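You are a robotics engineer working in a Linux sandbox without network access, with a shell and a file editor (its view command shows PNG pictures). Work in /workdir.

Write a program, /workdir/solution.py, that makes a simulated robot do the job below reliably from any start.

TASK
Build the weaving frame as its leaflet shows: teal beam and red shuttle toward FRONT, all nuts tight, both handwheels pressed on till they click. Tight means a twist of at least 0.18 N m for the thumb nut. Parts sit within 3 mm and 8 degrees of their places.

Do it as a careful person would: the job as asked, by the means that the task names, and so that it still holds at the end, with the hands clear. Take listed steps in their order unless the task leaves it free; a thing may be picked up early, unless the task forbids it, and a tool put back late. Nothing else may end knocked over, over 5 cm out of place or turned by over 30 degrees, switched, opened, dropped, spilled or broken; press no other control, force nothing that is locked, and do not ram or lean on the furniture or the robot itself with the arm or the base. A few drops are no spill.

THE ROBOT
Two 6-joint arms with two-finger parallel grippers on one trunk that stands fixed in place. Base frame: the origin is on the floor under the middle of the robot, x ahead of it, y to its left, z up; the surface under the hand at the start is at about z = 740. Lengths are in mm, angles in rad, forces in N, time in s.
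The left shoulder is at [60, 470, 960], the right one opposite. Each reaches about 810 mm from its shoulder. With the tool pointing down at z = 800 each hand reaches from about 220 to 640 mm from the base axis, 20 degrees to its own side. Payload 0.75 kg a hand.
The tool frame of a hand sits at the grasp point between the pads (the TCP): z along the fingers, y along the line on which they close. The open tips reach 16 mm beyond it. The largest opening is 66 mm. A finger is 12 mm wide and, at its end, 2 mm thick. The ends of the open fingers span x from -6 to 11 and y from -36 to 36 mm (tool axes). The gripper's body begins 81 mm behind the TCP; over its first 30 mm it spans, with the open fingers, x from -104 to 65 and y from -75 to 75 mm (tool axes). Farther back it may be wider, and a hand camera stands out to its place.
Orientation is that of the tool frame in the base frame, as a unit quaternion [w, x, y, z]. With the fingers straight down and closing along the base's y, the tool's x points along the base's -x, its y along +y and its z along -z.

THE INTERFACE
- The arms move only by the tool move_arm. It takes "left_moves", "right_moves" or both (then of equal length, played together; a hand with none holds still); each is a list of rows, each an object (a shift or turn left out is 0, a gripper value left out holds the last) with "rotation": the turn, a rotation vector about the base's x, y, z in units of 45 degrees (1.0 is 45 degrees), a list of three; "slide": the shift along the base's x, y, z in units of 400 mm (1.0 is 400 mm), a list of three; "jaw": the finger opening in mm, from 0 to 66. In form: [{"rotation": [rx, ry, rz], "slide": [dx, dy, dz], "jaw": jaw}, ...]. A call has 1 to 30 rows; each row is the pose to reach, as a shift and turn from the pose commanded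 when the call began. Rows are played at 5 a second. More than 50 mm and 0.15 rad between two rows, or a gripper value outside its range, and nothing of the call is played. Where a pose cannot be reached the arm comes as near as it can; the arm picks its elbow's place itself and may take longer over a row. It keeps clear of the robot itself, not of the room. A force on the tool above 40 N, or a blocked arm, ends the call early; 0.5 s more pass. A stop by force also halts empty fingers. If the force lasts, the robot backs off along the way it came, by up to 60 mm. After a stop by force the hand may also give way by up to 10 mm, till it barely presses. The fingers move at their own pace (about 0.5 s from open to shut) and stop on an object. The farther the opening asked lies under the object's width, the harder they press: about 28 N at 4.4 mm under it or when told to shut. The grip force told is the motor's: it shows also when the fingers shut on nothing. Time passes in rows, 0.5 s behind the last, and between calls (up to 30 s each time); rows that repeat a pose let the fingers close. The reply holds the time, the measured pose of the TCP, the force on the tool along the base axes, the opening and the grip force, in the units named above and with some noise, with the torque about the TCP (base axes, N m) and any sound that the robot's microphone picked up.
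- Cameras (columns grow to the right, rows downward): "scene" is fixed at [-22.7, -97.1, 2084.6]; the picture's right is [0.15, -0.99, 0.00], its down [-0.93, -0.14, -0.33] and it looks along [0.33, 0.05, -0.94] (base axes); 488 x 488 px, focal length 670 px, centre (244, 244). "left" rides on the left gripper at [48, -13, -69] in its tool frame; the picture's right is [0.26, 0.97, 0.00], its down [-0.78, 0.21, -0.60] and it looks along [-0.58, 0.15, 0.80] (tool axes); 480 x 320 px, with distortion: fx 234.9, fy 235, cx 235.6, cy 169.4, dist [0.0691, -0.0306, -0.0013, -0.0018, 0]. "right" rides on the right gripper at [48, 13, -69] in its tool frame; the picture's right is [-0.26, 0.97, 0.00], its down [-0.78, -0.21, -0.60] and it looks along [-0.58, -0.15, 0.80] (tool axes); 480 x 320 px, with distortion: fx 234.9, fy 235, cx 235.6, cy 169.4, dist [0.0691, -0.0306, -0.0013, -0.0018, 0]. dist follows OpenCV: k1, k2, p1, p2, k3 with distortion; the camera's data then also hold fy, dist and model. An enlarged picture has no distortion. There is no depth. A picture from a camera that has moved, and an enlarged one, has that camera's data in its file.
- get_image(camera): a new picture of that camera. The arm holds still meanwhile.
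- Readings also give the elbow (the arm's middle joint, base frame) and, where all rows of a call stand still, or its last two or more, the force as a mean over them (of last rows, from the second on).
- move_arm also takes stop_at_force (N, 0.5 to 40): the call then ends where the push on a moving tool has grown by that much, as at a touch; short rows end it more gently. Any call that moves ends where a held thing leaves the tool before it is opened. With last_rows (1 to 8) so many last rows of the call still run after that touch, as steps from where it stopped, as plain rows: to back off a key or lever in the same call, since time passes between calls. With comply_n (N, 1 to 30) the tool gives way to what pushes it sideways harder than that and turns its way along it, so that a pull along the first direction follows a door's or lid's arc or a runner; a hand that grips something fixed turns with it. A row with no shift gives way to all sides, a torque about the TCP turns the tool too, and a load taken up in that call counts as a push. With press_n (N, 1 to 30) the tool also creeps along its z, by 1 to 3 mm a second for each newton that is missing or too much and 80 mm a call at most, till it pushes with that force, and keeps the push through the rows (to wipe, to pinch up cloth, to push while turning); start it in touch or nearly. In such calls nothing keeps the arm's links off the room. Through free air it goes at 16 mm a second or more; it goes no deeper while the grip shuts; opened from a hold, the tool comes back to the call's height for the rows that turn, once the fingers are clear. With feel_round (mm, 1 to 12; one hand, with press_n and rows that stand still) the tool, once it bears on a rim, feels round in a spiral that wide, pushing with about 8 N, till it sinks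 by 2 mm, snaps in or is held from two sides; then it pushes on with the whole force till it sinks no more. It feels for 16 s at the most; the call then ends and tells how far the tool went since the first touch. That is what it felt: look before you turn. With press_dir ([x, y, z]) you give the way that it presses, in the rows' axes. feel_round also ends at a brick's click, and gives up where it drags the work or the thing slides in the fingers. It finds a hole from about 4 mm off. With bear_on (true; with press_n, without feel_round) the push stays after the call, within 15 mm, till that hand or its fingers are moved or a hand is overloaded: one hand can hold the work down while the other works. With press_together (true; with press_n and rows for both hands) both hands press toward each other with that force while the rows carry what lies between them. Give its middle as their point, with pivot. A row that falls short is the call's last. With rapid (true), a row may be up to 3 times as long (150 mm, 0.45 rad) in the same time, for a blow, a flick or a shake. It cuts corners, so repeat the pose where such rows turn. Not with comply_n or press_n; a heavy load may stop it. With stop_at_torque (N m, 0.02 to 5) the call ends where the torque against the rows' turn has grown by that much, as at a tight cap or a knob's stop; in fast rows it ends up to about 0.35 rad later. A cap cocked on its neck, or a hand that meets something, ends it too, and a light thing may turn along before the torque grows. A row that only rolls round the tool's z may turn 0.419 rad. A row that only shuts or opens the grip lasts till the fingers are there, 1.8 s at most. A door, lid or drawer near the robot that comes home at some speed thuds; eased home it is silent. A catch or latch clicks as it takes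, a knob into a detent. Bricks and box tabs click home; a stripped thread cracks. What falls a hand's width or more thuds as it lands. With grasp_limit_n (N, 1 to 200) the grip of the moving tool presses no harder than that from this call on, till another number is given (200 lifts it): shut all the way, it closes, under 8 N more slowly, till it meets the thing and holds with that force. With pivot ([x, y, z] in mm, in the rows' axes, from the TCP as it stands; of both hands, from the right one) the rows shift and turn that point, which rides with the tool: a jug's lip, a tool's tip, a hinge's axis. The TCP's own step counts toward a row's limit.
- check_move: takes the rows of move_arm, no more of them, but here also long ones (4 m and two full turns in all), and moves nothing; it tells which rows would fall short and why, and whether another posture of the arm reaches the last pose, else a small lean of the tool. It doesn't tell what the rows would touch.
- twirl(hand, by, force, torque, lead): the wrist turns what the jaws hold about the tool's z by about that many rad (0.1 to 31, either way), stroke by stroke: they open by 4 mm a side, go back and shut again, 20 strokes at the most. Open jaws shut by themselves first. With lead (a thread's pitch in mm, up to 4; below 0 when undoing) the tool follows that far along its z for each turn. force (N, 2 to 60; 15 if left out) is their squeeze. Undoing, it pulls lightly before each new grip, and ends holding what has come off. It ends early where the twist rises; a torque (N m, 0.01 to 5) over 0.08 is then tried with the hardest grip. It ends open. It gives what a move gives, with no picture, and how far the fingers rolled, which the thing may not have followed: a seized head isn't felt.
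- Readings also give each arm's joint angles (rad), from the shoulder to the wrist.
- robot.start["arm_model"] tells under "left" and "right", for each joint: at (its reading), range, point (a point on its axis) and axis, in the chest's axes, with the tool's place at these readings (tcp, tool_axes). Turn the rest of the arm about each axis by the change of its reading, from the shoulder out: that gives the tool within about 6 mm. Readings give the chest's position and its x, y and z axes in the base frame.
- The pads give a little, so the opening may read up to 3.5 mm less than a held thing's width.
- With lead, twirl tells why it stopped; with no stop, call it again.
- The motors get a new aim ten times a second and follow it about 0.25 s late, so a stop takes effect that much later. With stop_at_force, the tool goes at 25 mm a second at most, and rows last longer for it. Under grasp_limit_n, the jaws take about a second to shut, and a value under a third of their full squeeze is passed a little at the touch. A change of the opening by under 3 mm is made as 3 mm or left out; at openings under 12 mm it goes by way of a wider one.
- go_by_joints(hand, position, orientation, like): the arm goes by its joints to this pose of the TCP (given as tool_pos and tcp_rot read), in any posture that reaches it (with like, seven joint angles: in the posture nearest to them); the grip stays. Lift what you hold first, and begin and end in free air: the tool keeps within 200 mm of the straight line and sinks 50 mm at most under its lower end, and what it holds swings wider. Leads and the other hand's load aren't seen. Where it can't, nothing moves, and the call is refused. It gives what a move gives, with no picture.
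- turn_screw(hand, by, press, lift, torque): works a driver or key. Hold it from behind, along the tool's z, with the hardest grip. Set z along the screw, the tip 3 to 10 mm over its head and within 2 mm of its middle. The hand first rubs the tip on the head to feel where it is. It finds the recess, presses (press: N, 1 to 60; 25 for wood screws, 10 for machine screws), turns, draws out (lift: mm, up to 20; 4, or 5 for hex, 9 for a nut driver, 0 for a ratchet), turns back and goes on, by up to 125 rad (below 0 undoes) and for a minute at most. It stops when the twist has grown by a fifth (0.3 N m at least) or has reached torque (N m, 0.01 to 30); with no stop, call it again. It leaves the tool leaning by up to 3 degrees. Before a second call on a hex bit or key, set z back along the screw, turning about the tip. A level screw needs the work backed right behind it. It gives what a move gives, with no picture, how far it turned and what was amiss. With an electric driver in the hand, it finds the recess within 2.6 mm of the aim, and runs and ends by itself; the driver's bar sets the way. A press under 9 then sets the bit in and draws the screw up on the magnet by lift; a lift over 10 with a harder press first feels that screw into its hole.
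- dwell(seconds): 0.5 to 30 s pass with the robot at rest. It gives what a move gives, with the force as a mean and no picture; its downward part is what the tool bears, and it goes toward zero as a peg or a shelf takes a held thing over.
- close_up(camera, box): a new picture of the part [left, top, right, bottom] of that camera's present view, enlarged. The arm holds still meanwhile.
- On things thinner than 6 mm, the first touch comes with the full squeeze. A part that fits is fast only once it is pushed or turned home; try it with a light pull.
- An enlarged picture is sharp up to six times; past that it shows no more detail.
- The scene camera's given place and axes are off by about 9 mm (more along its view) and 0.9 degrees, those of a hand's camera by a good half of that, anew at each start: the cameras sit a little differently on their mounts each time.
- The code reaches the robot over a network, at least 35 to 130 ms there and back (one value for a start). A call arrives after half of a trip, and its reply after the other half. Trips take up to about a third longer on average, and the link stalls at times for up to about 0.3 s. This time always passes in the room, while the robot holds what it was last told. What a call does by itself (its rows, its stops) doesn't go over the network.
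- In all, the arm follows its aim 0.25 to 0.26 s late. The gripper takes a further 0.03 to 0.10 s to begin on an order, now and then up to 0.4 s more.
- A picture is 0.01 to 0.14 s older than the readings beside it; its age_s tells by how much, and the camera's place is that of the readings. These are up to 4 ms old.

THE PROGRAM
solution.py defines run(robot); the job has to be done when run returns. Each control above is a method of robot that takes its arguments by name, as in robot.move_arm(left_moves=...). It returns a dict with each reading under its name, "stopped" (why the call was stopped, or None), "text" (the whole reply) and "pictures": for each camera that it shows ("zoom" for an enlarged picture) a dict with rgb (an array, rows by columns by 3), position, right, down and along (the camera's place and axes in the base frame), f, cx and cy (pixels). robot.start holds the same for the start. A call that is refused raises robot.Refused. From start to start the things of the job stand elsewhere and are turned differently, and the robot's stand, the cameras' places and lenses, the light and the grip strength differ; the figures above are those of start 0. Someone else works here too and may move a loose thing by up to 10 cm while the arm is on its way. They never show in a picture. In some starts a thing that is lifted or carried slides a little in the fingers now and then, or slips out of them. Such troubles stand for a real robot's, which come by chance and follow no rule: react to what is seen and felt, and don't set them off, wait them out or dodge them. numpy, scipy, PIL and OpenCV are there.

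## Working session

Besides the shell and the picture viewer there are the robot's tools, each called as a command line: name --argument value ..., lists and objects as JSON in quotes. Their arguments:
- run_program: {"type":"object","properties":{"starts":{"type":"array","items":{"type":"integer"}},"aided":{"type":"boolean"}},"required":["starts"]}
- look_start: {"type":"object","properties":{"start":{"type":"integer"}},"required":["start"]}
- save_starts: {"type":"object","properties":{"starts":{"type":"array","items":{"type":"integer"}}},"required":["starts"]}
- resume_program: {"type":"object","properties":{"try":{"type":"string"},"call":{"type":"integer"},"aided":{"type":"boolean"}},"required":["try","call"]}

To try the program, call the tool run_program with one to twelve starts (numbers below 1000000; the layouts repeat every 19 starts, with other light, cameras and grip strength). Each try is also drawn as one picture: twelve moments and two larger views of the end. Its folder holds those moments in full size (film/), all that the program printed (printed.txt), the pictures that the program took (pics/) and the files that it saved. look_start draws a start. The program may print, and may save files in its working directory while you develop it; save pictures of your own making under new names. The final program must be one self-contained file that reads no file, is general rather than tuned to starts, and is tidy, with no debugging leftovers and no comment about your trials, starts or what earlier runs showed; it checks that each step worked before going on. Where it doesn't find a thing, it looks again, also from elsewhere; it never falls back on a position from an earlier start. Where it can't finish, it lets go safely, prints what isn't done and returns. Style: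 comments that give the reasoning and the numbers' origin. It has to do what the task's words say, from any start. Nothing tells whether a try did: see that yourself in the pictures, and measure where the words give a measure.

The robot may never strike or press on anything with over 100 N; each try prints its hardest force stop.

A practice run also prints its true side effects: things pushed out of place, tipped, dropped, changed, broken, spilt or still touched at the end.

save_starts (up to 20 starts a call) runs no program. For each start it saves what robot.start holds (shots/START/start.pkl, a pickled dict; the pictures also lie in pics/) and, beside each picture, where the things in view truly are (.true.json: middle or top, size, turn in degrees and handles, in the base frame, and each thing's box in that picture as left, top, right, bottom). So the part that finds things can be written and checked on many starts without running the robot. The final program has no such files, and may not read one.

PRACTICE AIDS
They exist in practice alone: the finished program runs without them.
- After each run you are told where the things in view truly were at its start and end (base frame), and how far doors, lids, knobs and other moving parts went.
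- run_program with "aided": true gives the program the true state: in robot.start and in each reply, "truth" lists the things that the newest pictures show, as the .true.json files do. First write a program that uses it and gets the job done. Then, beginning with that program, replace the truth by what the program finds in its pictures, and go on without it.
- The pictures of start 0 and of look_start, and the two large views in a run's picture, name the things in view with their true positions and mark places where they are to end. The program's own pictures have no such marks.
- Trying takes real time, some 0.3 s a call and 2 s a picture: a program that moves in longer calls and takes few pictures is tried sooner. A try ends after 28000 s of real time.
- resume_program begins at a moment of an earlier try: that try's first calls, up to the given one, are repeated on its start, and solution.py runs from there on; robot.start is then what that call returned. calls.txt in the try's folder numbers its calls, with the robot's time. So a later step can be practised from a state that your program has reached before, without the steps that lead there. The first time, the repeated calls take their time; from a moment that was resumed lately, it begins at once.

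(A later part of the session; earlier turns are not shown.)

```bash
cd /workdir; cat src/l_fastening.py; cat dev/sim.py; cat src/f_room.py
```

```text
# ======================================================================================
# Tightening the nuts and pressing the wheels on.
# ======================================================================================

STROKE = 2.7  # the last joint rolls so far to either side
PITCH = 1.0  # a nut was seen to sink 0.86 mm in a stroke of 5.4 rad
# N m beyond the joints' friction: a third over the 0.18 asked for. The fingers slip over the
# nut's flats at about 0.45, which bounds the twist.
TIGHT = 0.24
# Where a hand can hold the frame down against a push on the rear wheel, in the base's frame,
# and at what cost; from the far side's top there is less leverage against tipping.
HOLD_DOWN = [((30, 15, BOARD), 0.0), ((30, 35, BOARD), 0.1), ((15.5, STUD_Y, SIDE_TOP), 0.5)]
LEANING = np.array([spin(EZ, azimuth * DEG) @ spin(EY, lean * DEG) @ spin(EZ, roll * DEG) @ DOWN
                    for lean in (0, 15, 30, 45, 55) for roll in range(0, 360, 30)
                    for azimuth in range(0, 360, 20 if lean else 360)])
SHUT_HAND = np.r_[BODY_SKIN, finger_points(0)]


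def touches(arm, spots, way, within, heights, alone=True):
    """The cheapest pose with the shut fingertips 8 mm short of one of these (point, cost)
    spots, pointing within so many degrees of the way to press. Returns cost and pose."""
    turns = LEANING[LEANING[:, :3, 2] @ way > np.cos(within * DEG)] @ pose(-PINCH - 3 * EZ)
    tools = np.concatenate([pose(point - 8 * way) @ turns for point, _ in spots])
    cost = strain(arm, tools) + np.repeat([price for _, price in spots], len(turns))
    able = np.isfinite(cost)
    able[able] = heights.clear(tools[able], SHUT_HAND, 3.5) & heights.clear(tools[able], BODY_SKIN, 12.0)
    if not alone:
        # The other hand has yet to come 25 mm nearer.
        apart = np.minimum(*[arm.off_other(backed_off(tools[able], off), SHUT_HAND) for off in (0, HOVER)])
        cost[able] += np.where(apart > 35, np.clip(1 - apart / 80, 0, 1), np.inf)
    cost[~able] = np.inf
    return cost.min(), tools[cost.argmin()]


def clicked(arm):
    """Whether the last thing heard was a wheel going home, not one coming off."""
    return arm.heard[-1:] in (["snap"], ["click"])


class Fastening(Handling):
    def stroke(self, arm):
        """Turns the nut that is between the fingers. Returns whether the twist ended it."""
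        at = inverse(NUT_TWIRL)[:3, 3]
        aims, start = [], arm.q
        for angle in np.linspace(0, STROKE - arm.rolled, int((STROKE - arm.rolled) / 0.14) + 2)[1:]:
            # The nut is 3 mm off the last joint's axis; the wrist leans to make up for that.
            q = start - arm.side * angle * np.eye(6)[5]
            tools = arm.model.tool(np.r_[[start, q], q + 1e-5 * np.eye(6)[3:5]])
            spots = (tools @ pose(at))[:, :2, 3]
            q[3:5] += np.linalg.solve((spots[2:] - spots[1]).T / 1e-5, spots[0] - spots[1])
            aims.append(arm.aim + q - start)
        return "torque" in (arm.play(aims, stop_at_torque=TIGHT)["stopped"] or "")

    def start_nut(self, arm, seat):
        """The first stroke, with the nut still in the hand."""
        nut = arm.load
        if arm.tool[2, 2] < -np.cos(4 * DEG):
            self.stroke(arm)
        self.release(arm, 40)
        self.put_in(nut, seat)

    def tighten(self, seat):
        """Runs a nut down its stud, stroke by stroke, and tightens it."""
        nut = seat.part
        tools = nut.T @ GRASPS["nut"].twins @ NUT_TWIRL
        arm = min(self.arms, key=lambda arm: np.linalg.norm(arm.tool[:3, 3] - tools[0, :3, 3])
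                  + 1e3 * (arm.reaches(tools).max() < 0))
        if np.linalg.norm(arm.tool[:3, 3] - tools[0, :3, 3]) > 12:
            tool = tools[strain(arm, tools).argmin()]
            self.rest(arm.other)
            self.travel(arm, arm.model.joints(backed_off(tool, HOVER)), 40)
            self.measure_frame(arm.look())
            self.reach_for(arm, nut, inverse(nut.T) @ tool)
        for _ in range(16):
            arm.roll(-STROKE - arm.rolled)
            height = self.nut_height(arm, seat)
            goal = twin_like("nut", nut.T, arm.tool @ inverse(NUT_TWIRL)) @ NUT_TWIRL
            if size_of(gap(arm.tool, goal))[1] > 2.5:
                arm.line(shift(z=1.5) @ goal, pace=8)
            for _ in range(5):
                miss = carry(goal, PINCH) - carry(arm.tool, PINCH)
                if np.linalg.norm(miss * (1, 1, 0.5)) < 1:
                    break
                arm.steer(goal, PINCH, rise=miss[2] > 2)
            arm.grip(0)
            if abs(arm.opening - 25) > 3:
                raise Trouble(f"the fingers shut to {arm.opening} mm on the nut", nut)
            tight = self.stroke(arm)
            log('  stroke', height, arm.rolled, tight, arm.torque[2], arm.force, arm.opening)  #DEV
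            arm.grip(40)
            nut.T = shift(z=-np.clip(height, 0, PITCH * STROKE / np.pi)) @ nut.T
            if tight and self.nut_height(arm, seat) < 1.5:
                nut.T, seat.done = self.base.T @ seat.T, True
                return self.let_go(arm, 40)
        raise Trouble("a nut does not come tight", nut)

    def nut_height(self, arm, seat):
        """Measures how far a nut stands above its seat."""
        view, nut = arm.look(), seat.part
        self.measure_frame(view)
        shows = self.measure([nut], [view], doubt_of(1, 1.5, 0.3, 0.3), 4)
        off = (inverse(self.base.T @ seat.T) @ nut.T)[:3, 3]
        if not shows or np.linalg.norm(off[:2]) > 5:
            raise Trouble("a nut is not on its stud", nut)
        nut.T = pose(nut.T[:3, 3])
        return off[2]

    def hold_spots(self, seat):
        return [(carry(self.base.T, np.array(point) * (np.sign(seat.T[0, 3]), 1, 1)), cost)
                for point, cost in HOLD_DOWN]

    def hindrance(self, arm, seat):
        """What a seat costs an arm beyond its own reach: for a wheel, the other hand's help."""
        if seat.name != "wheel":
            return 0.0
        return touches(arm.other, self.hold_spots(seat), -EZ, 35, self.heights())[0]

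    def bring_tips(self, arm, spots, way, within):
        cost, tool = touches(arm, spots, way, within, self.heights(), alone=False)
        if not np.isfinite(cost):
            raise Trouble(f"the {arm.name} hand has no room to press")
        arm.grip(0)
        self.travel(arm, arm.model.joints(backed_off(tool, HOVER)))
        return tool

    def hold_down(self, arm, seat):
        """The frame slides at 9 N and a wheel takes up to 25, so one hand bears down on it."""
        tool = self.bring_tips(arm, self.hold_spots(seat), -EZ, 35)
        arm.line(tool, shift(z=-5) @ tool, pace=10)
        self.bear_down(arm)

    def bear_down(self, arm):
        arm.press(unit(-EZ - 0.15 * self.base.T[:3, 1]), 25, bear_on=True)
        log('  holding', arm.force)  #DEV

    def lift_off(self, arm):
        """Ends a hand's bearing down."""
        arm.relax()
        arm.home_in(shift(z=HOVER + 15) @ arm.tool, 6)

    def shove(self, arm, goal):
        """Pushes the wheel toward the frame, harder each time, till it clicks. The soft arm,
        pushed one way, strains sideways and tilts by 3 mrad for each newton, which jams the
        wheel; so the hand gives way, turns against the tilt, and rocks a little."""
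        way, time = self.base.T[:3, 1], np.arange(1, 16)[:, None] / 15
        ramp, rocking = np.minimum(2.5 * time, 1), 0.04 * np.sin(4 * np.pi * time) * arm.tool[:3, 1]
        last, turned = 5, np.zeros(3)
        for force in (12, 18, 23, 27, 27):
            if clicked(arm):
                break
            more = gap(arm.tool, goal)[3:] + 0.003 * (force - last) * np.cross(arm.tool[:3, 2], way)
            last, turned = force, turned + more
            stopped = arm.press(way, force, ramp * more + rocking, comply_n=4)["stopped"]
            log('  shoved', force, arm.heard, arm.force, arm.torque, gap(goal, arm.tool) * [1, 1, 1, 1e3, 1e3, 1e3])  #DEV
            if stopped:  # an overload also ends the other hand's bearing down
                return self.bear_down(arm.other)
        # It ends with a light push, since a pull of 5 N may take the wheel off again.
        arm.press(way, 4, -ramp * turned)

    def push_on(self, move):
        """Pushes the wheel that is in the hand on its stub."""
        arm, wheel, seat = move.arm, move.part, move.seat
        goal, opening = self.best_twin(arm, self.base.T @ seat.T)

        def tool_at(short):
            place = twin_like("wheel", self.base.T @ shift(y=-short) @ seat.T, goal)
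            return place @ inverse(wheel.T)

        def off():
            return (inverse(self.base.T @ seat.T) @ wheel.world)[:3, 3]

        # The stub meets the bore 12.5 mm short of the wheel's seat.
        if not self.at_seat(wheel, seat):
            self.travel(arm, arm.model.joints(tool_at(24)))
        self.hold_down(arm.other, seat)
        for _ in range(5):
            arm.home_in(pose(self.base.T[:3, 1] * (-22 - off()[1])) @ arm.tool, 4)
            view, arm.heard = arm.look(), []
            self.measure_load(arm, [view])
            self.measure_frame(view)
            arm.home_in(tool_at(17), 2, 3)
            for _ in range(5):
                if np.linalg.norm(off()[::2]) < 0.8:
                    break
                arm.steer(tool_at(-off()[1]), wheel.T[:3, 3], rise=True)
            arm.press(self.base.T[:3, 1], 5)
            log('  touched', off(), arm.force)  #DEV
            if off()[1] < -9 and np.linalg.norm(off()[::2]) < 5:  # it stands on the stub's rim
                arm.press(self.base.T[:3, 1], 12, feel_round=3)
                log('  felt', off(), arm.force)  #DEV
            if off()[1] > -8 and np.linalg.norm(off()[::2]) < 5:
                self.shove(arm, tool_at(0))
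            log('  pushed', arm.heard, off(), arm.force)  #DEV
            if clicked(arm):
                break
        else:
            raise Trouble("the wheel does not click on its stub")
        self.let_go(arm, opening + 6)
        if clicked(arm):
            self.put_in(wheel, seat)
        self.lift_off(arm.other)
        if not seat.done:
            raise Trouble("the wheel came off again", wheel)
        self.confirm(arm, wheel, seat)
# offline run of the planners with a teleporting executor
from off import *
class Sim(Job):
    n=0
    def carry_out(self,m):
        p=m.part; self.n+=1
        self.say.append(f"{p.name[:5]}:{m.arm.name[0]}{m.cost:.1f}"+('' if m.seat else f'>park{m.goal[:3,3].round().astype(int).tolist()}'))
        p.T=m.goal if m.seat is None else self.base.T@m.seat.T
        if m.seat: p.seat=m.seat; m.seat.part=p; m.seat.done=True
    def drag(self,arm,grasp,opening,track):
        self.n+=1; T=nudge(track[-1],self.rng.normal(0,1,6)*(3,3,0,0,0,0.03)); self.put_frame(T)
        self.say.append(f"DRAG:{arm.name[0]}({T[0,3]:.0f},{T[1,3]:.0f},{yaw_of(T)/DEG:.0f})")
import core
if 'v' not in sys.argv: core.log=lambda *a,**k:None
for k in [int(a) for a in sys.argv[1:] if a.isdigit()]:
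    b=layout(k,Sim); b.say=[]; t=time.time(); b.rng=np.random.default_rng(int(os.environ.get('SEED',0)))
    try:
        while b.due and b.n<50: b.advance()
    except Trouble as e: b.say.append('TROUBLE '+str(e))
    d=sum('DRAG' in s for s in b.say); pk=sum('park' in s for s in b.say)
    print(k,'OK' if not b.due else 'FAIL',f'drags {d} parks {pk} {time.time()-t:.0f}s',' '.join(b.say) if b.due or 'q' not in sys.argv else '',flush=True)

# ======================================================================================
# Keeping clear: a height map of all that stands about, and points that outline a hand.
# ======================================================================================

def skin(solid, spacing):
    """Points all over a convex solid's edges and on lines between its corners."""
    corners = solid.corners
    pairs = solid.ends if len(corners) > 12 else itertools.combinations(corners, 2)
    points = np.concatenate([np.linspace(a, b, 2 + int(np.linalg.norm(b - a) / spacing))
                             for a, b in pairs])
    points = points[(points @ solid.normals.T - solid.offsets).max(1) > -0.5]
    _, first = np.unique(np.rint(points / (0.6 * spacing)), axis=0, return_index=True)
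    return np.r_[corners, points[first]] if len(corners) <= 12 else points[first]


def skin_of(solids, spacing):
    return np.concatenate([skin(solid, spacing) for solid in solids])


# The gripper behind the fingers: rail and motor, an idle camera on a bracket, the camera in
# use (13 mm to either side) and the wrist, in the tool frame.
BODY = Shape([box(both(32), both(75), (-112, -81), "finger"),
              box(both(32), both(40), (-205, -112), "finger"),
              box((-116, -32), both(24), (-145, -95), "finger"),
              box((32, 67), both(32), (-95, -66), "finger")])
BODY_SKIN = skin_of(BODY.solids, 16)
FINGER_SKIN = np.r_[skin(Solid(FINGER, "finger"), 5), skin(Solid(KNUCKLE, "finger"), 10),
                    skin(box(both(20), (4, 30), (-81, -56), "finger"), 14)]
SKINS = {name: skin_of([s for s in shape.solids if s.material != MATERIALS.index("hole")], 8)
         for name, shape in SHAPES.items() if name not in ("mat", "table")}


def finger_points(*openings):
    return np.concatenate([(FINGER_SKIN + (0, opening / 2, 0)) * (1, side, 1)
                           for opening in openings for side in (-1, 1)])


CUPBOARD = (-60.0, -470.0)  # the near corner of its tall part, with 30 mm to spare


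class Heights:
    """The highest point of anything over each 1.5 mm cell, spread by a few margins."""

    CELL, LOW, SIZE = 1.5, np.array([-330.0, -540.0]), (500, 800)
    MARGINS = (0.8, 2.0, 3.5, 6.0, 12.0)

    def __init__(self, stand, placed):
        """stand: the robot's pose. placed: (shape, pose) pairs."""
        x, y = np.meshgrid(*[low + np.arange(n) * self.CELL
                             for low, n in zip(self.LOW, self.SIZE)], indexing="ij")
        # The leaflet leans back from 30 mm behind the mat; a cloth lies off its left end.
        self.top = np.where(np.abs(y) < 235, np.clip(1.35 * (x - 205), TABLE_Z, 260), TABLE_Z)
        self.top = np.maximum(self.top, np.clip(y - 430, TABLE_Z, 45)).astype(np.float32)
        # A cupboard stands by the table's right end, and the arms' plate before its front.
        self.top[y < CUPBOARD[1]] = 60
        ahead = (x - stand[0, 3]) * stand[0, 0] + (y - stand[1, 3]) * stand[1, 0]
        self.top[(y < CUPBOARD[1]) & (x > CUPBOARD[0]) & (ahead > 335)] = 2000
        self.top[ahead < 182] = 82
        for shape, T in placed:
            for solid in shape.solids:
                self._add(carry(T, solid.corners))
        self.spread = {}

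    def _add(self, corners):
        cells = (corners[:, 1::-1] - self.LOW[::-1]) / self.CELL
        low = np.maximum(np.floor(cells.min(0)).astype(int) - 1, 0)
        high = np.maximum(np.ceil(cells.max(0)).astype(int) + 2, 0)
        patch = self.top[low[1]:high[1], low[0]:high[0]]
        if patch.size:
            mask = np.zeros(patch.shape, np.uint8)
            hull = cv2.convexHull(np.rint((cells - low) * 16).astype(np.int32))
            cv2.fillConvexPoly(mask, hull, 1, cv2.LINE_8, 4)
            np.maximum(patch, corners[:, 2].max(), out=patch, where=mask > 0)

    def ceiling(self, margin):
        if margin not in self.spread:
            size = 2 * int(margin / self.CELL) + 1
            disc = cv2.getStructuringElement(cv2.MORPH_ELLIPSE, (size, size))
            self.spread[margin] = cv2.dilate(self.top, disc) + margin / 2
        return self.spread[margin]

    def under(self, points, margin):
        cells = np.rint((points[..., :2] - self.LOW) / self.CELL).astype(int)
        return self.ceiling(margin)[cells[..., 0].clip(0, self.SIZE[0] - 1),
                                    cells[..., 1].clip(0, self.SIZE[1] - 1)]

    def clear(self, poses, points, margin):
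        """Whether the points, riding with each of these poses, stay that far off."""
        clear = np.ones(len(poses), bool)
        # Every fifth point weeds out most poses at a fifth of the cost.
        for some in (points[::5], points):
            T = poses[clear]
            moved = some @ T[:, :3, :3].swapaxes(1, 2) + T[:, None, :3, 3]
            clear[clear] = (moved[..., 2] >= self.under(moved, margin)).all(1)
        return clear

    def room(self, poses, points):
        """The widest margin that the points keep at each pose; 0 where they would touch."""
        room, alive = np.zeros(len(poses)), np.arange(len(poses))
        for margin in self.MARGINS:
            alive = alive[self.clear(poses[alive], points, margin)]
            room[alive] = margin
        return room
```

```bash
cd /workdir; cat src/g_search.py; cat src/b_things.py; sed -n 1,97p src/b_solids.py | grep -n "class \|def " 
```

```text
# ======================================================================================
# Searching the pictures for a part: its colour tells where to try, its edges decide.
# ======================================================================================

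UPRIGHT, ON_SIDE, ON_OTHER_SIDE, UPSIDE_DOWN = (spin(EX, a * np.pi / 2) for a in (0, 1, -1, 2))
FLAT_DOWN = [UPRIGHT, spin(EY, np.pi / 2), spin(EY, -np.pi / 2)]
# For each kind: how many there are, the colour to look for, and the ways it can lie.
KINDS = {
    "base": (1, "board", [UPRIGHT]),
    "side": (2, "wood", [UPRIGHT, ON_SIDE]),
    "teal beam": (1, "teal", [UPRIGHT]),
    "cream beam": (1, "cream", [UPRIGHT]),
    "heddle": (1, "wood", FLAT_DOWN[:2]),
    "shuttle": (1, "red", FLAT_DOWN[:2]),
    "shed stick": (1, "walnut", FLAT_DOWN[:2]),
    "wheel": (2, "black", [UPRIGHT, ON_SIDE, ON_OTHER_SIDE]),
    "nut": (4, "brass", [UPRIGHT, UPSIDE_DOWN, ON_SIDE]),
    "cap": (4, "walnut", [UPRIGHT, ON_SIDE, ON_OTHER_SIDE, UPSIDE_DOWN]),
}
# The places that the mat's rack and cradles have for parts; they are tried first.
HOLDERS = {"shuttle": [(-75, -245, 16.7)], "shed stick": [(-28, -245, 16.6)],
           "teal beam": [(27, -245, 22)], "cream beam": [(93, -245, 22)],
           "heddle": [(148, -245, 12.6)], "wheel": [(-134, -150, 23.4), (-134, -220, 23.4)]}
HALF_TURN = spin(EZ, np.pi)
MAT_TOP = Shape([box(both(MAT_HALF[0] - 6), both(MAT_HALF[1] - 6), (-1, 0), "mat")])


def doubt_of(across, up, tilt, yaw):
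    """A pose's covariance from its spreads in mm and degrees."""
    return np.diag(np.array([across, across, up, tilt * DEG, tilt * DEG, yaw * DEG]) ** 2)


def covered(view, stage):
    """The pixels that these things take up, and a little more."""
    mask = np.zeros(view.rgb.shape[:2], np.uint8)
    for thing, T in stage:
        for solid in thing.shape.solids[thing.name in ("mat", "table"):]:
            corners = carry(T, solid.corners)
            if view.depth(corners).min() < 20:
                corners = carry(T, np.linspace(*solid.ends.swapaxes(0, 1), 30).reshape(-1, 3))
            corners = corners[view.depth(corners) >= 20]
            if len(corners):
                pixels = np.rint(view.project(corners)).astype(np.int32)
                cv2.fillConvexPoly(mask, cv2.convexHull(pixels), 1)
    return cv2.dilate(mask, np.ones((3, 3))) > 0


def looks_like(view, material):
    """For each pixel, from 0 to 1, whether it has that material's colour."""
    k = MATERIALS.index(material)
    rgb = cv2.GaussianBlur(view.rgb, (0, 0), 0.8)
    tone, table = chroma(rgb), CHROMAS[MATERIALS.index("table")]
    off = np.linalg.norm(tone - CHROMAS[k], axis=2) / TONE_SPREAD[k]
    if material == "walnut":  # the table is as dark where it is shaded, but yellower
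        off += 6 * ((tone - CHROMAS[k]) @ unit(table - CHROMAS[k]) / 0.27 - 0.15).clip(0)
    # Brightness counts against the mat's: shade takes much away, a gleam adds little.
    light = np.log(rgb.mean(2) + LOG_FLOOR) - BRIGHTNESS[k]
    if view.blue.mean() > 0.02:
        light -= np.log(np.median(rgb[view.blue].mean(1)) + LOG_FLOOR) - BRIGHTNESS[0]
    off = np.hypot(off, np.maximum(light - 0.25, -0.7 - light).clip(0) / 0.12)
    return (1 / (1 + (off / 2) ** 4) * ~view.blue).astype(np.float32)


def lay(name, T, heights):
    """The part at that place, tipped and lowered till it lies as low as it can."""
    shape = SHAPES[name]
    T, middle = T @ pose(shape.middle), shape.middle
    tips = np.arange(-27, 28, 3) * DEG if name == "cap" else [0]
    trials = np.array([nudge(T, np.r_[0, 0, 0, a, b, 0]) @ pose(-middle)
                       for a, b in itertools.product(tips, repeat=2)])
    points = SKINS[name] @ trials[:, :3, :3].swapaxes(1, 2) + trials[:, None, :3, 3]
    lifts = (heights.under(points, 0.0) - points[..., 2]).max(1)
    tipped = np.linalg.norm(gap(trials, T)[:, 3:], axis=1)
    best = np.argmin(lifts + 4 * tipped)
    return shift(z=lifts[best]) @ trials[best]


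def likely_places(name, views, things, heights, count):
    """Poses at which the part would account for colour not accounted for."""
    _, material, rests = KINDS[name]
    shape, cell = SHAPES[name], 3.0
    # The yellow cloth, off the mat's left end, would pass for brass.
    low, high = (-220.0, -400.0), (220.0, 400.0 if name == "nut" else 460.0)
    votes = []
    for view in views:
        taken = covered(view, view.stage(things))
        # Over the mat, anything that is not blue is worth a try.
        over_mat = covered(view, [(Thing("mat's top", MAT_TOP), pose())]) & ~view.blue
        vote = np.maximum(2 * looks_like(view, material) - 1, 1.4 * over_mat - 1)
        votes.append(np.dstack([vote * ~taken, ~taken]))
    coloured = np.concatenate([s.corners for s in shape.solids
                               if s.material == MATERIALS.index(material)])
    places = []
    for rest, ground in itertools.product(rests, (4, TABLE_Z + 2) if name == "cap" else (2,)):
        corners = carry(rest, coloured - shape.middle)
        level = (corners[:, 2].max() + corners[:, 2].min()) / 2 - carry(
            rest, shape.corners - shape.middle)[:, 2].min()
        total = 0
        for view, vote in zip(views, votes):
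            laid, seen = from_above(view, level + ground, low, high, cell, vote.astype(np.float32))
            total = total + laid * seen[..., None]
        evidence = (total[..., 0] / (total[..., 1] + 0.7)).astype(np.float32)
        size = int(np.abs(corners).max() * 1.5 / cell) + 5
        scores, yaws = [], np.arange(0, 180, np.clip(400 / shape.radius, 4, 15)) * DEG
        for yaw in yaws:
            inside = np.zeros((2 * size + 1,) * 2, np.uint8)
            cells = carry(spin(EZ, yaw), corners)[:, 1::-1] / cell + size
            cv2.fillConvexPoly(inside, cv2.convexHull(np.rint(cells).astype(np.int32)), 1)
            around = cv2.dilate(inside, np.ones((9, 9))) - cv2.dilate(inside, np.ones((3, 3)))
            kernel = inside / inside.sum() - 0.5 * around / around.sum()
            scores.append(cv2.filter2D(evidence, -1, kernel.astype(np.float32)))
        best, yaw_at = np.max(scores, 0), yaws[np.argmax(scores, 0)]
        for _ in range(count):
            i, j = np.unravel_index(best.argmax(), best.shape)
            if best[i, j] < 0.3:
                break
            for half in (pose(), HALF_TURN):
                T = flat(*(low + cell * np.array([i, j])), 0, yaw_at[i, j]) @ half @ rest
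                places.append(lay(name, T @ pose(-shape.middle), heights))
            cv2.circle(best, (int(j), int(i)), int(min(shape.radius, 35) / cell), -9, -1)
    return places


def best_views(thing, T, views, things, count):
    """The views that show most of a thing at that pose, the nearer the better."""
    points = carry(T, SKINS[thing.name][::1 + len(SKINS[thing.name]) // 60])
    worth = np.zeros(len(views))
    for k, view in enumerate(views):
        depth = view.depth(points)
        inside = view.holds(view.project(points), 3) & (depth > 20)
        if inside.any():
            stage = [(t, P) for t, P in view.stage(things) if t is not thing]
            met = cast(stage, view.T[:3, 3], view.rays(view.project(points[inside])))[0]
            worth[k] = (met > depth[inside] - 3).sum() / len(points) / np.median(depth[inside])
    return [views[k] for k in np.argsort(-worth)[:count] if worth[k] > 0.25 * worth.max()]


def try_at(thing, T, views, things, rough=1.0):
    """Fits a part from a rough pose. Returns how well its edges show, and the pose."""
    views = best_views(thing, T, views, things, 4)
    if not views:
        return 0.0, T
    loose = thing.name == "cap"
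    spread = doubt_of(5 * rough, 4 if loose else 1.5, 12 if loose else 1.5, 8 * rough)
    turns = np.linspace(-1, 1, 7) * rough * 8 / thing.shape.radius
    middle = carry(T, thing.shape.middle) - T[:3, 3]
    search = np.array([np.r_[(x, y, 0) - np.cross(EZ * yaw, middle), 0, 0, yaw] for x, y, yaw in
                       itertools.product(*[np.linspace(-8, 8, 9) * rough] * 2, turns)])
    (T,), _, merit = fit([thing], views, things, spread, (10 * rough, 4.0, 2.5, 1.5), [T], search)
    return merit, T


ENOUGH = 0.5  # the agreement from which a part counts as seen; wrong poses reach about 0.4


def search(missing, haunts, views, things, stand):
    """Gives poses to as many of these parts, all of one kind, as the views show."""
    name, found = missing[0].name, []
    probe = Thing(name, SHAPES[name])
    for rough in (0, 1, 2):
        known = [t for t in things if t not in missing] + found
        if rough:
            heights = Heights(stand, [(t.shape, t.T) for t in known if t.holder is None])
            places = likely_places(name, views, known, heights, len(missing) - len(found) + rough)
        else:
            places = haunts
        tries = [try_at(probe, T, views, known, max(rough, 1)) for T in places]
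        # A second go, from where the first ended, catches parts that were only half met.
        tries += [try_at(probe, T, views, known) for merit, T in tries if 0.3 < merit < 0.75]
        for merit, probe.T in sorted(tries, key=lambda pair: -pair[0]):
            free = all(np.linalg.norm(probe.middle - t.middle) > 15 for t in known + found
                       if t.name not in ("mat", "table", "base"))
            if merit > ENOUGH and free and len(found) < len(missing):
                found.append(missing[len(found)])
                found[-1].T = probe.T
                found[-1].merit = merit  #DEV
        if len(found) == len(missing):
            break
    return found

# The kit's sizes were measured in close pictures. The mat's frame has its origin in the
# middle of the mat's top, with x away from the robot; the base's x points away from FRONT.
TABLE_Z, MAT_HALF, GRID_HALF = -9.0, np.array([169.0, 359.2]), np.array([160, 350])
BOARD, SIDE_HEIGHT, CAP_HEIGHT, NUT_HEIGHT, STUD_TOP = 16.0, 45.0, 12.0, 17.0, 82.0
STUD_X, STUD_Y = 95.0, 70.0
BEAM_X, STICK_X = 66.0, 30.0
SLOTS = [(0.0, 4.5, 17.0), (STICK_X, 3.5, 33.0), (BEAM_X, 6.5, 25.0)]  # x, half width, floor


def base_shape():
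    def ring(inset, z):
        return [(a * (115 - inset), b * (86 - inset), z)
                for a, b in ((-1, -1), (1, -1), (1, 1), (-1, 1))]

    solids = [Solid([ring(0, 0), ring(0, BOARD - 1.2), ring(0.3, BOARD - 0.5), ring(1, BOARD)],
                    "board"), box((-108.8, -95), both(25), (BOARD, BOARD + 0.1), "label")]
    for x, y in itertools.product(both(STUD_X), both(STUD_Y)):
        solids += [lathe(2, [(BOARD, 2.9), (69, 2.9)], "mirror", (x, y, 0), 12),
                   lathe(2, [(69, 3), (STUD_TOP - 1, 3), (STUD_TOP, 2.1)], "steel", (x, y, 0), 12)]
    return Shape(solids)


def side_shape():
    limits = sorted([(x * s + w * t, floor if t < 0 else SIDE_HEIGHT)
                     for x, w, floor in SLOTS for s in {1, 1 - 2 * (x > 0)} for t in (-1, 1)])
    limits = [(-110, SIDE_HEIGHT)] + limits + [(110, 0)]
    solids = [box(both(110), both(10), (0, SLOTS[0][2]), "wood")]
    solids += [box((a, b), both(10), (SLOTS[0][2], top), "wood")
               for (a, top), (b, _) in zip(limits, limits[1:]) if top > SLOTS[0][2]]
    return Shape(solids + [bore(x, SIDE_HEIGHT) for x in both(STUD_X)])


def bore(x, height):
    """A hole shows as a dark disc on both faces."""
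    return lathe(2, [(-0.03, 3.6), (height + 0.03, 3.6)], "hole", (x, 0, 0), 12)


def beam_shape(colour):
    return Shape([lathe(1, [(-50, 14.6), (50, 14.6)], colour),
                  lathe(1, [(-59, 14), (59, 14)], "wood"),
                  lathe(1, [(-93.5, 6), (81, 6)], "wood")])


def slat_shape(half, height, drop, material, *more):
    """The heddle and the sticks rest on their ends; the middle hangs between the sides."""
    return Shape([box(both(half), both(80), (0, height), material),
                  box(both(half), both(59), (-drop, 0), material), *more])


def cradle_solids(x, y):
    return [box((x + a, x + b), (y + c, y + d), (0, 12), "wood") for a, b, c, d in (
        (-26, 26, 9, 15), (-26, 26, -15, -9), (20.6, 26, -9, 9), (-26, -20.6, -9, 9))]


def mat_shape():
    """The mat with the holders that are fixed on it."""
    solids = [box(both(MAT_HALF[0]), both(MAT_HALF[1]), (TABLE_Z, 0), "mat"),
              box((-65, 155), (277, 283), (0, 8), "wood"),
              box((-65, 155), (324, 338), (0, 8), "wood")]
    solids += cradle_solids(-134, -150) + cradle_solids(-134, -220)
    solids += [box((-92, 167), (y - 7, y + 7), (0, 24), "wood") for y in (-177, -315)]
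    return Shape(solids)


SHAPES = {
    "base": base_shape(),
    "side": side_shape(),
    "teal beam": beam_shape("teal"),
    "cream beam": beam_shape("cream"),
    "cap": Shape([box((-13, 43), both(10), (0, CAP_HEIGHT), "walnut"),
                  box((23.5, 34.5), both(9), (-6, 0), "tongue"), bore(0, CAP_HEIGHT)]),
    "nut": Shape([lathe(2, [(4, 12.75), (15.8, 12.75)], "mirror"),
                  lathe(2, [(4.1, 11.8), (NUT_HEIGHT, 11.8)], "brass"),
                  lathe(2, [(0, 8), (4, 8)], "mirror", n=12),
                  lathe(2, [(-0.03, 3.2), (1, 3.2)], "hole", n=12)]),
    "wheel": Shape([lathe(1, [(-8, 18.4), (-6.5, 19.75), (6.5, 19.75), (8, 18.4)], "black", n=32),
                    lathe(1, [(0, 6.5), (8.03, 6.5)], "hole"),
                    lathe(1, [(-8.1, 8), (0, 8)], "brass")]),
    "heddle": slat_shape(4, 76, 6, "wood", box(both(4.02), both(60), (8, 64), "mirror")),
    "shed stick": slat_shape(3, 23.5, 8, "walnut"),
    "shuttle": slat_shape(3, 23.5, 8, "wood", box(both(5.2), both(52.5), (-1, 18), "red")),
    "mat": mat_shape(),
    "table": Shape([box((-205, 420), (-420, 560), (-40, TABLE_Z), "table")]),
}

# The fingers, measured in the hands' own pictures: x along the tip, y outward from the
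# gripping face, z along the tool. Their faces toe in by 0.1 rad, so they hold by the tips.
FINGER_TIP = 16.0
FINGER = [[(-1.56, 0, FINGER_TIP), (8.41, 0, FINGER_TIP), (8.41, 1.88, FINGER_TIP),
           (-1.56, 1.88, FINGER_TIP)],
          [(-17.85, 4.55, -30), (17.57, 4.55, -30), (17.57, 22.3, -30), (-17.85, 22.3, -30)]]
KNUCKLE = [FINGER[1], [(-25, 6, -45), (29.5, 6, -45), (29.5, 29, -45), (-25, 29, -45)],
           [(-25, 6, -56), (29.5, 6, -56), (29.5, 29, -56), (-25, 29, -56)]]


def fingers_shape(opening):
    return Shape([Solid((np.array(rings) + (0, opening / 2, 0)) * (1, side, 1), "finger")
                  for rings in (FINGER, KNUCKLE) for side in (-1, 1)])
20:class Solid:
23:    def __init__(self, rings, material):
46:def box(x, y, z, material):
52:def lathe(axis, profile, material, at=(0, 0, 0), n=24):
61:def both(half):
65:class Shape:
66:    def __init__(self, solids):
82:class Thing:
85:    def __init__(self, name, shape, T=None, holder=None):
91:    def world(self):
95:    def middle(self):
```

```bash
cd /workdir; sed -n '/^def fit/,$p' src/d_edges.py; cat dev/off.py; sed -n 20,45p src/b_solids.py; sed -n 65,97p src/b_solids.py
```

```text
def fit(group, views, things, spread, reaches, poses=None, search=None, start=None):
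    """Shifts and turns a group of things, as one, onto their edges in the views.

    start, spread: the first thing's pose beforehand and its covariance. poses: where to begin.
    search: steps to try out first. Returns the new poses, their covariance and the agreement."""
    poses = [thing.world for thing in group] if poses is None else poses
    start = poses[0] if start is None else start
    others = [[(t, T) for t, T in view.stage(things) if t not in group] for view in views]
    for round_, reach in enumerate(reaches):
        rows = []
        for view, rest in zip(views, others):
            stage = rest + list(zip(group, poses))
            for thing in group:
                edges = Edges(view, stage, thing, reach, 3.0 if reach < 3 else 5.0)
                if edges.count:
                    rows.append((edges, edges.jacobian(poses[0][:3, 3])))
        step = None
        if search is not None and round_ == 0:
            step, reach = sweep(rows, search, 1.5), 3.0
        step, doubt = settle(rows, gap(poses[0], start), spread, reach, step)
        motion = nudge(poses[0], step) @ inverse(poses[0])
        poses = [motion @ T for T in poses]
    return poses, doubt, agreement(rows, step)
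from core import *
class FakeRobot:
    start={}
def load_bench(path,cls=None,dxy=(0,0)):
    d=pickle.load(open(path,'rb')); cls=cls or Bench
    r=FakeRobot(); r.start={'pictures':{'scene':None}}
    for n in ('left','right'):
        r.start.update({n+'_joint angles':list(np.insert(REST,2,0)),n+'_tcp_rot':[0,0,1,0],n+'_tool_pos':[0,0,0],n+'_width':66,n+'_ft_force':[0,0,0],n+'_wrist_torque':[0,0,0]})
    import core; old=core.find_mat; core.find_mat=lambda *a:pose((480,0,749)); b=cls(r); core.find_mat=old
    for a,s in zip(b.arms,d['arms']):
        a.model.__dict__.update(s['model']); a.model.first_stand=shift(-dxy[0],-dxy[1])@a.model.first_stand; a.q=REST.copy(); a.assume(0)
    for p,s in zip(b.parts,d['parts']): p.T=s['T']
    return b
STATES={0:'021_start0/state/44',7:'021_start7/state/44',13:'021_start13/state/44',8:'012_start8/state/44',1:'023_start20/state/44',2:'023_start21/state/44',3:'023_start22/state/44',4:'023_start23/state/46',5:'023_start24/state/44',6:'023_start25/state/44',9:'023_start28/state/44',10:'023_start29/state/46'}
def layout(k,cls=None):
    fake={15:(5,(0,50)),18:(13,(-100,0)),12:(2,(0,50)),17:(10,(-50,0)),16:(3,(-50,50))}
    k,d=fake.get(k,(k,(0,0)))
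    return load_bench(f'/workdir/runs/{STATES[k]}.pkl',cls,d)
def load_full(path,cls):
    b=load_bench(path,cls); d=pickle.load(open(path,'rb'))
    for a,s in zip(b.arms,d['arms']): a.q=s['q']; a.bias=s['bias']
    for p,s in zip(b.parts,d['parts']):
        if s['holder']: p.holder=[a for a in b.arms if a.name==s['holder']][0]; p.holder.load=p
        if s['seat'] is not None: p.seat=b.seats[s['seat']]; p.seat.part=p
    return b
class Solid:
    """A convex solid lofted through rings that have the same number of corners."""

    def __init__(self, rings, material):
        rings = np.array(rings, float)
        count, n = rings.shape[:2]
        self.material = MATERIALS.index(material)
        self.corners = rings.reshape(-1, 3)
        faces = [list(range(n)), [(count - 1) * n + i for i in range(n)]]
        for r, i in itertools.product(range(count - 1), range(n)):
            j = (i + 1) % n
            faces.append([r * n + i, r * n + j, (r + 1) * n + j, (r + 1) * n + i])
        middle = self.corners.mean(0)
        normals, shared = [], {}
        for k, face in enumerate(faces):
            p = self.corners[face] - self.corners[face].mean(0)
            normal = unit(np.cross(p, np.roll(p, -1, 0)).sum(0))
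            normals.append(normal * np.sign(normal @ (self.corners[face].mean(0) - middle)))
            for a, b in zip(face, face[1:] + face[:1]):
                shared.setdefault((min(a, b), max(a, b)), []).append(k)
        self.normals = np.array(normals)
        self.offsets = (self.corners @ self.normals.T).max(0)
        self.ends = self.corners[np.array(list(shared))]
        self.sides = self.normals[np.array(list(shared.values()))]


class Shape:
    def __init__(self, solids):
        self.solids = solids
        self.ends = np.concatenate([s.ends for s in solids])
        self.sides = np.concatenate([s.sides for s in solids])
        self.owner = np.concatenate([np.full(len(s.ends), k) for k, s in enumerate(solids)])
        # Facets that meet at under 35 degrees stand for a round surface: no crease shows.
        self.round = (self.sides[:, 0] * self.sides[:, 1]).sum(1) > np.cos(35 * DEG)
        self.corners = np.concatenate([s.corners for s in solids])
        self.low, self.high = self.corners.min(0), self.corners.max(0)
        self.middle = (self.low + self.high) / 2
        self.radius = np.linalg.norm(self.corners - self.middle, axis=1).max()
        self.centres = np.array([s.corners.mean(0) for s in solids])
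        self.radii = np.array([np.linalg.norm(s.corners - c, axis=1).max()
                               for s, c in zip(solids, self.centres)])


class Thing:
    """A shape with a pose: in the room, or in the tool frame of the arm that holds it."""

    def __init__(self, name, shape, T=None, holder=None):
        self.name, self.shape, self.T, self.holder = name, shape, T, holder
        self.seat = None  # its place in the frame, once it is there
        self.grasp = None  # the number of the grasp by which it was last taken

    @property
    def world(self):
        return self.T if self.holder is None else self.holder.tool @ self.T

    @property
    def middle(self):
        return carry(self.world, self.shape.middle)
```

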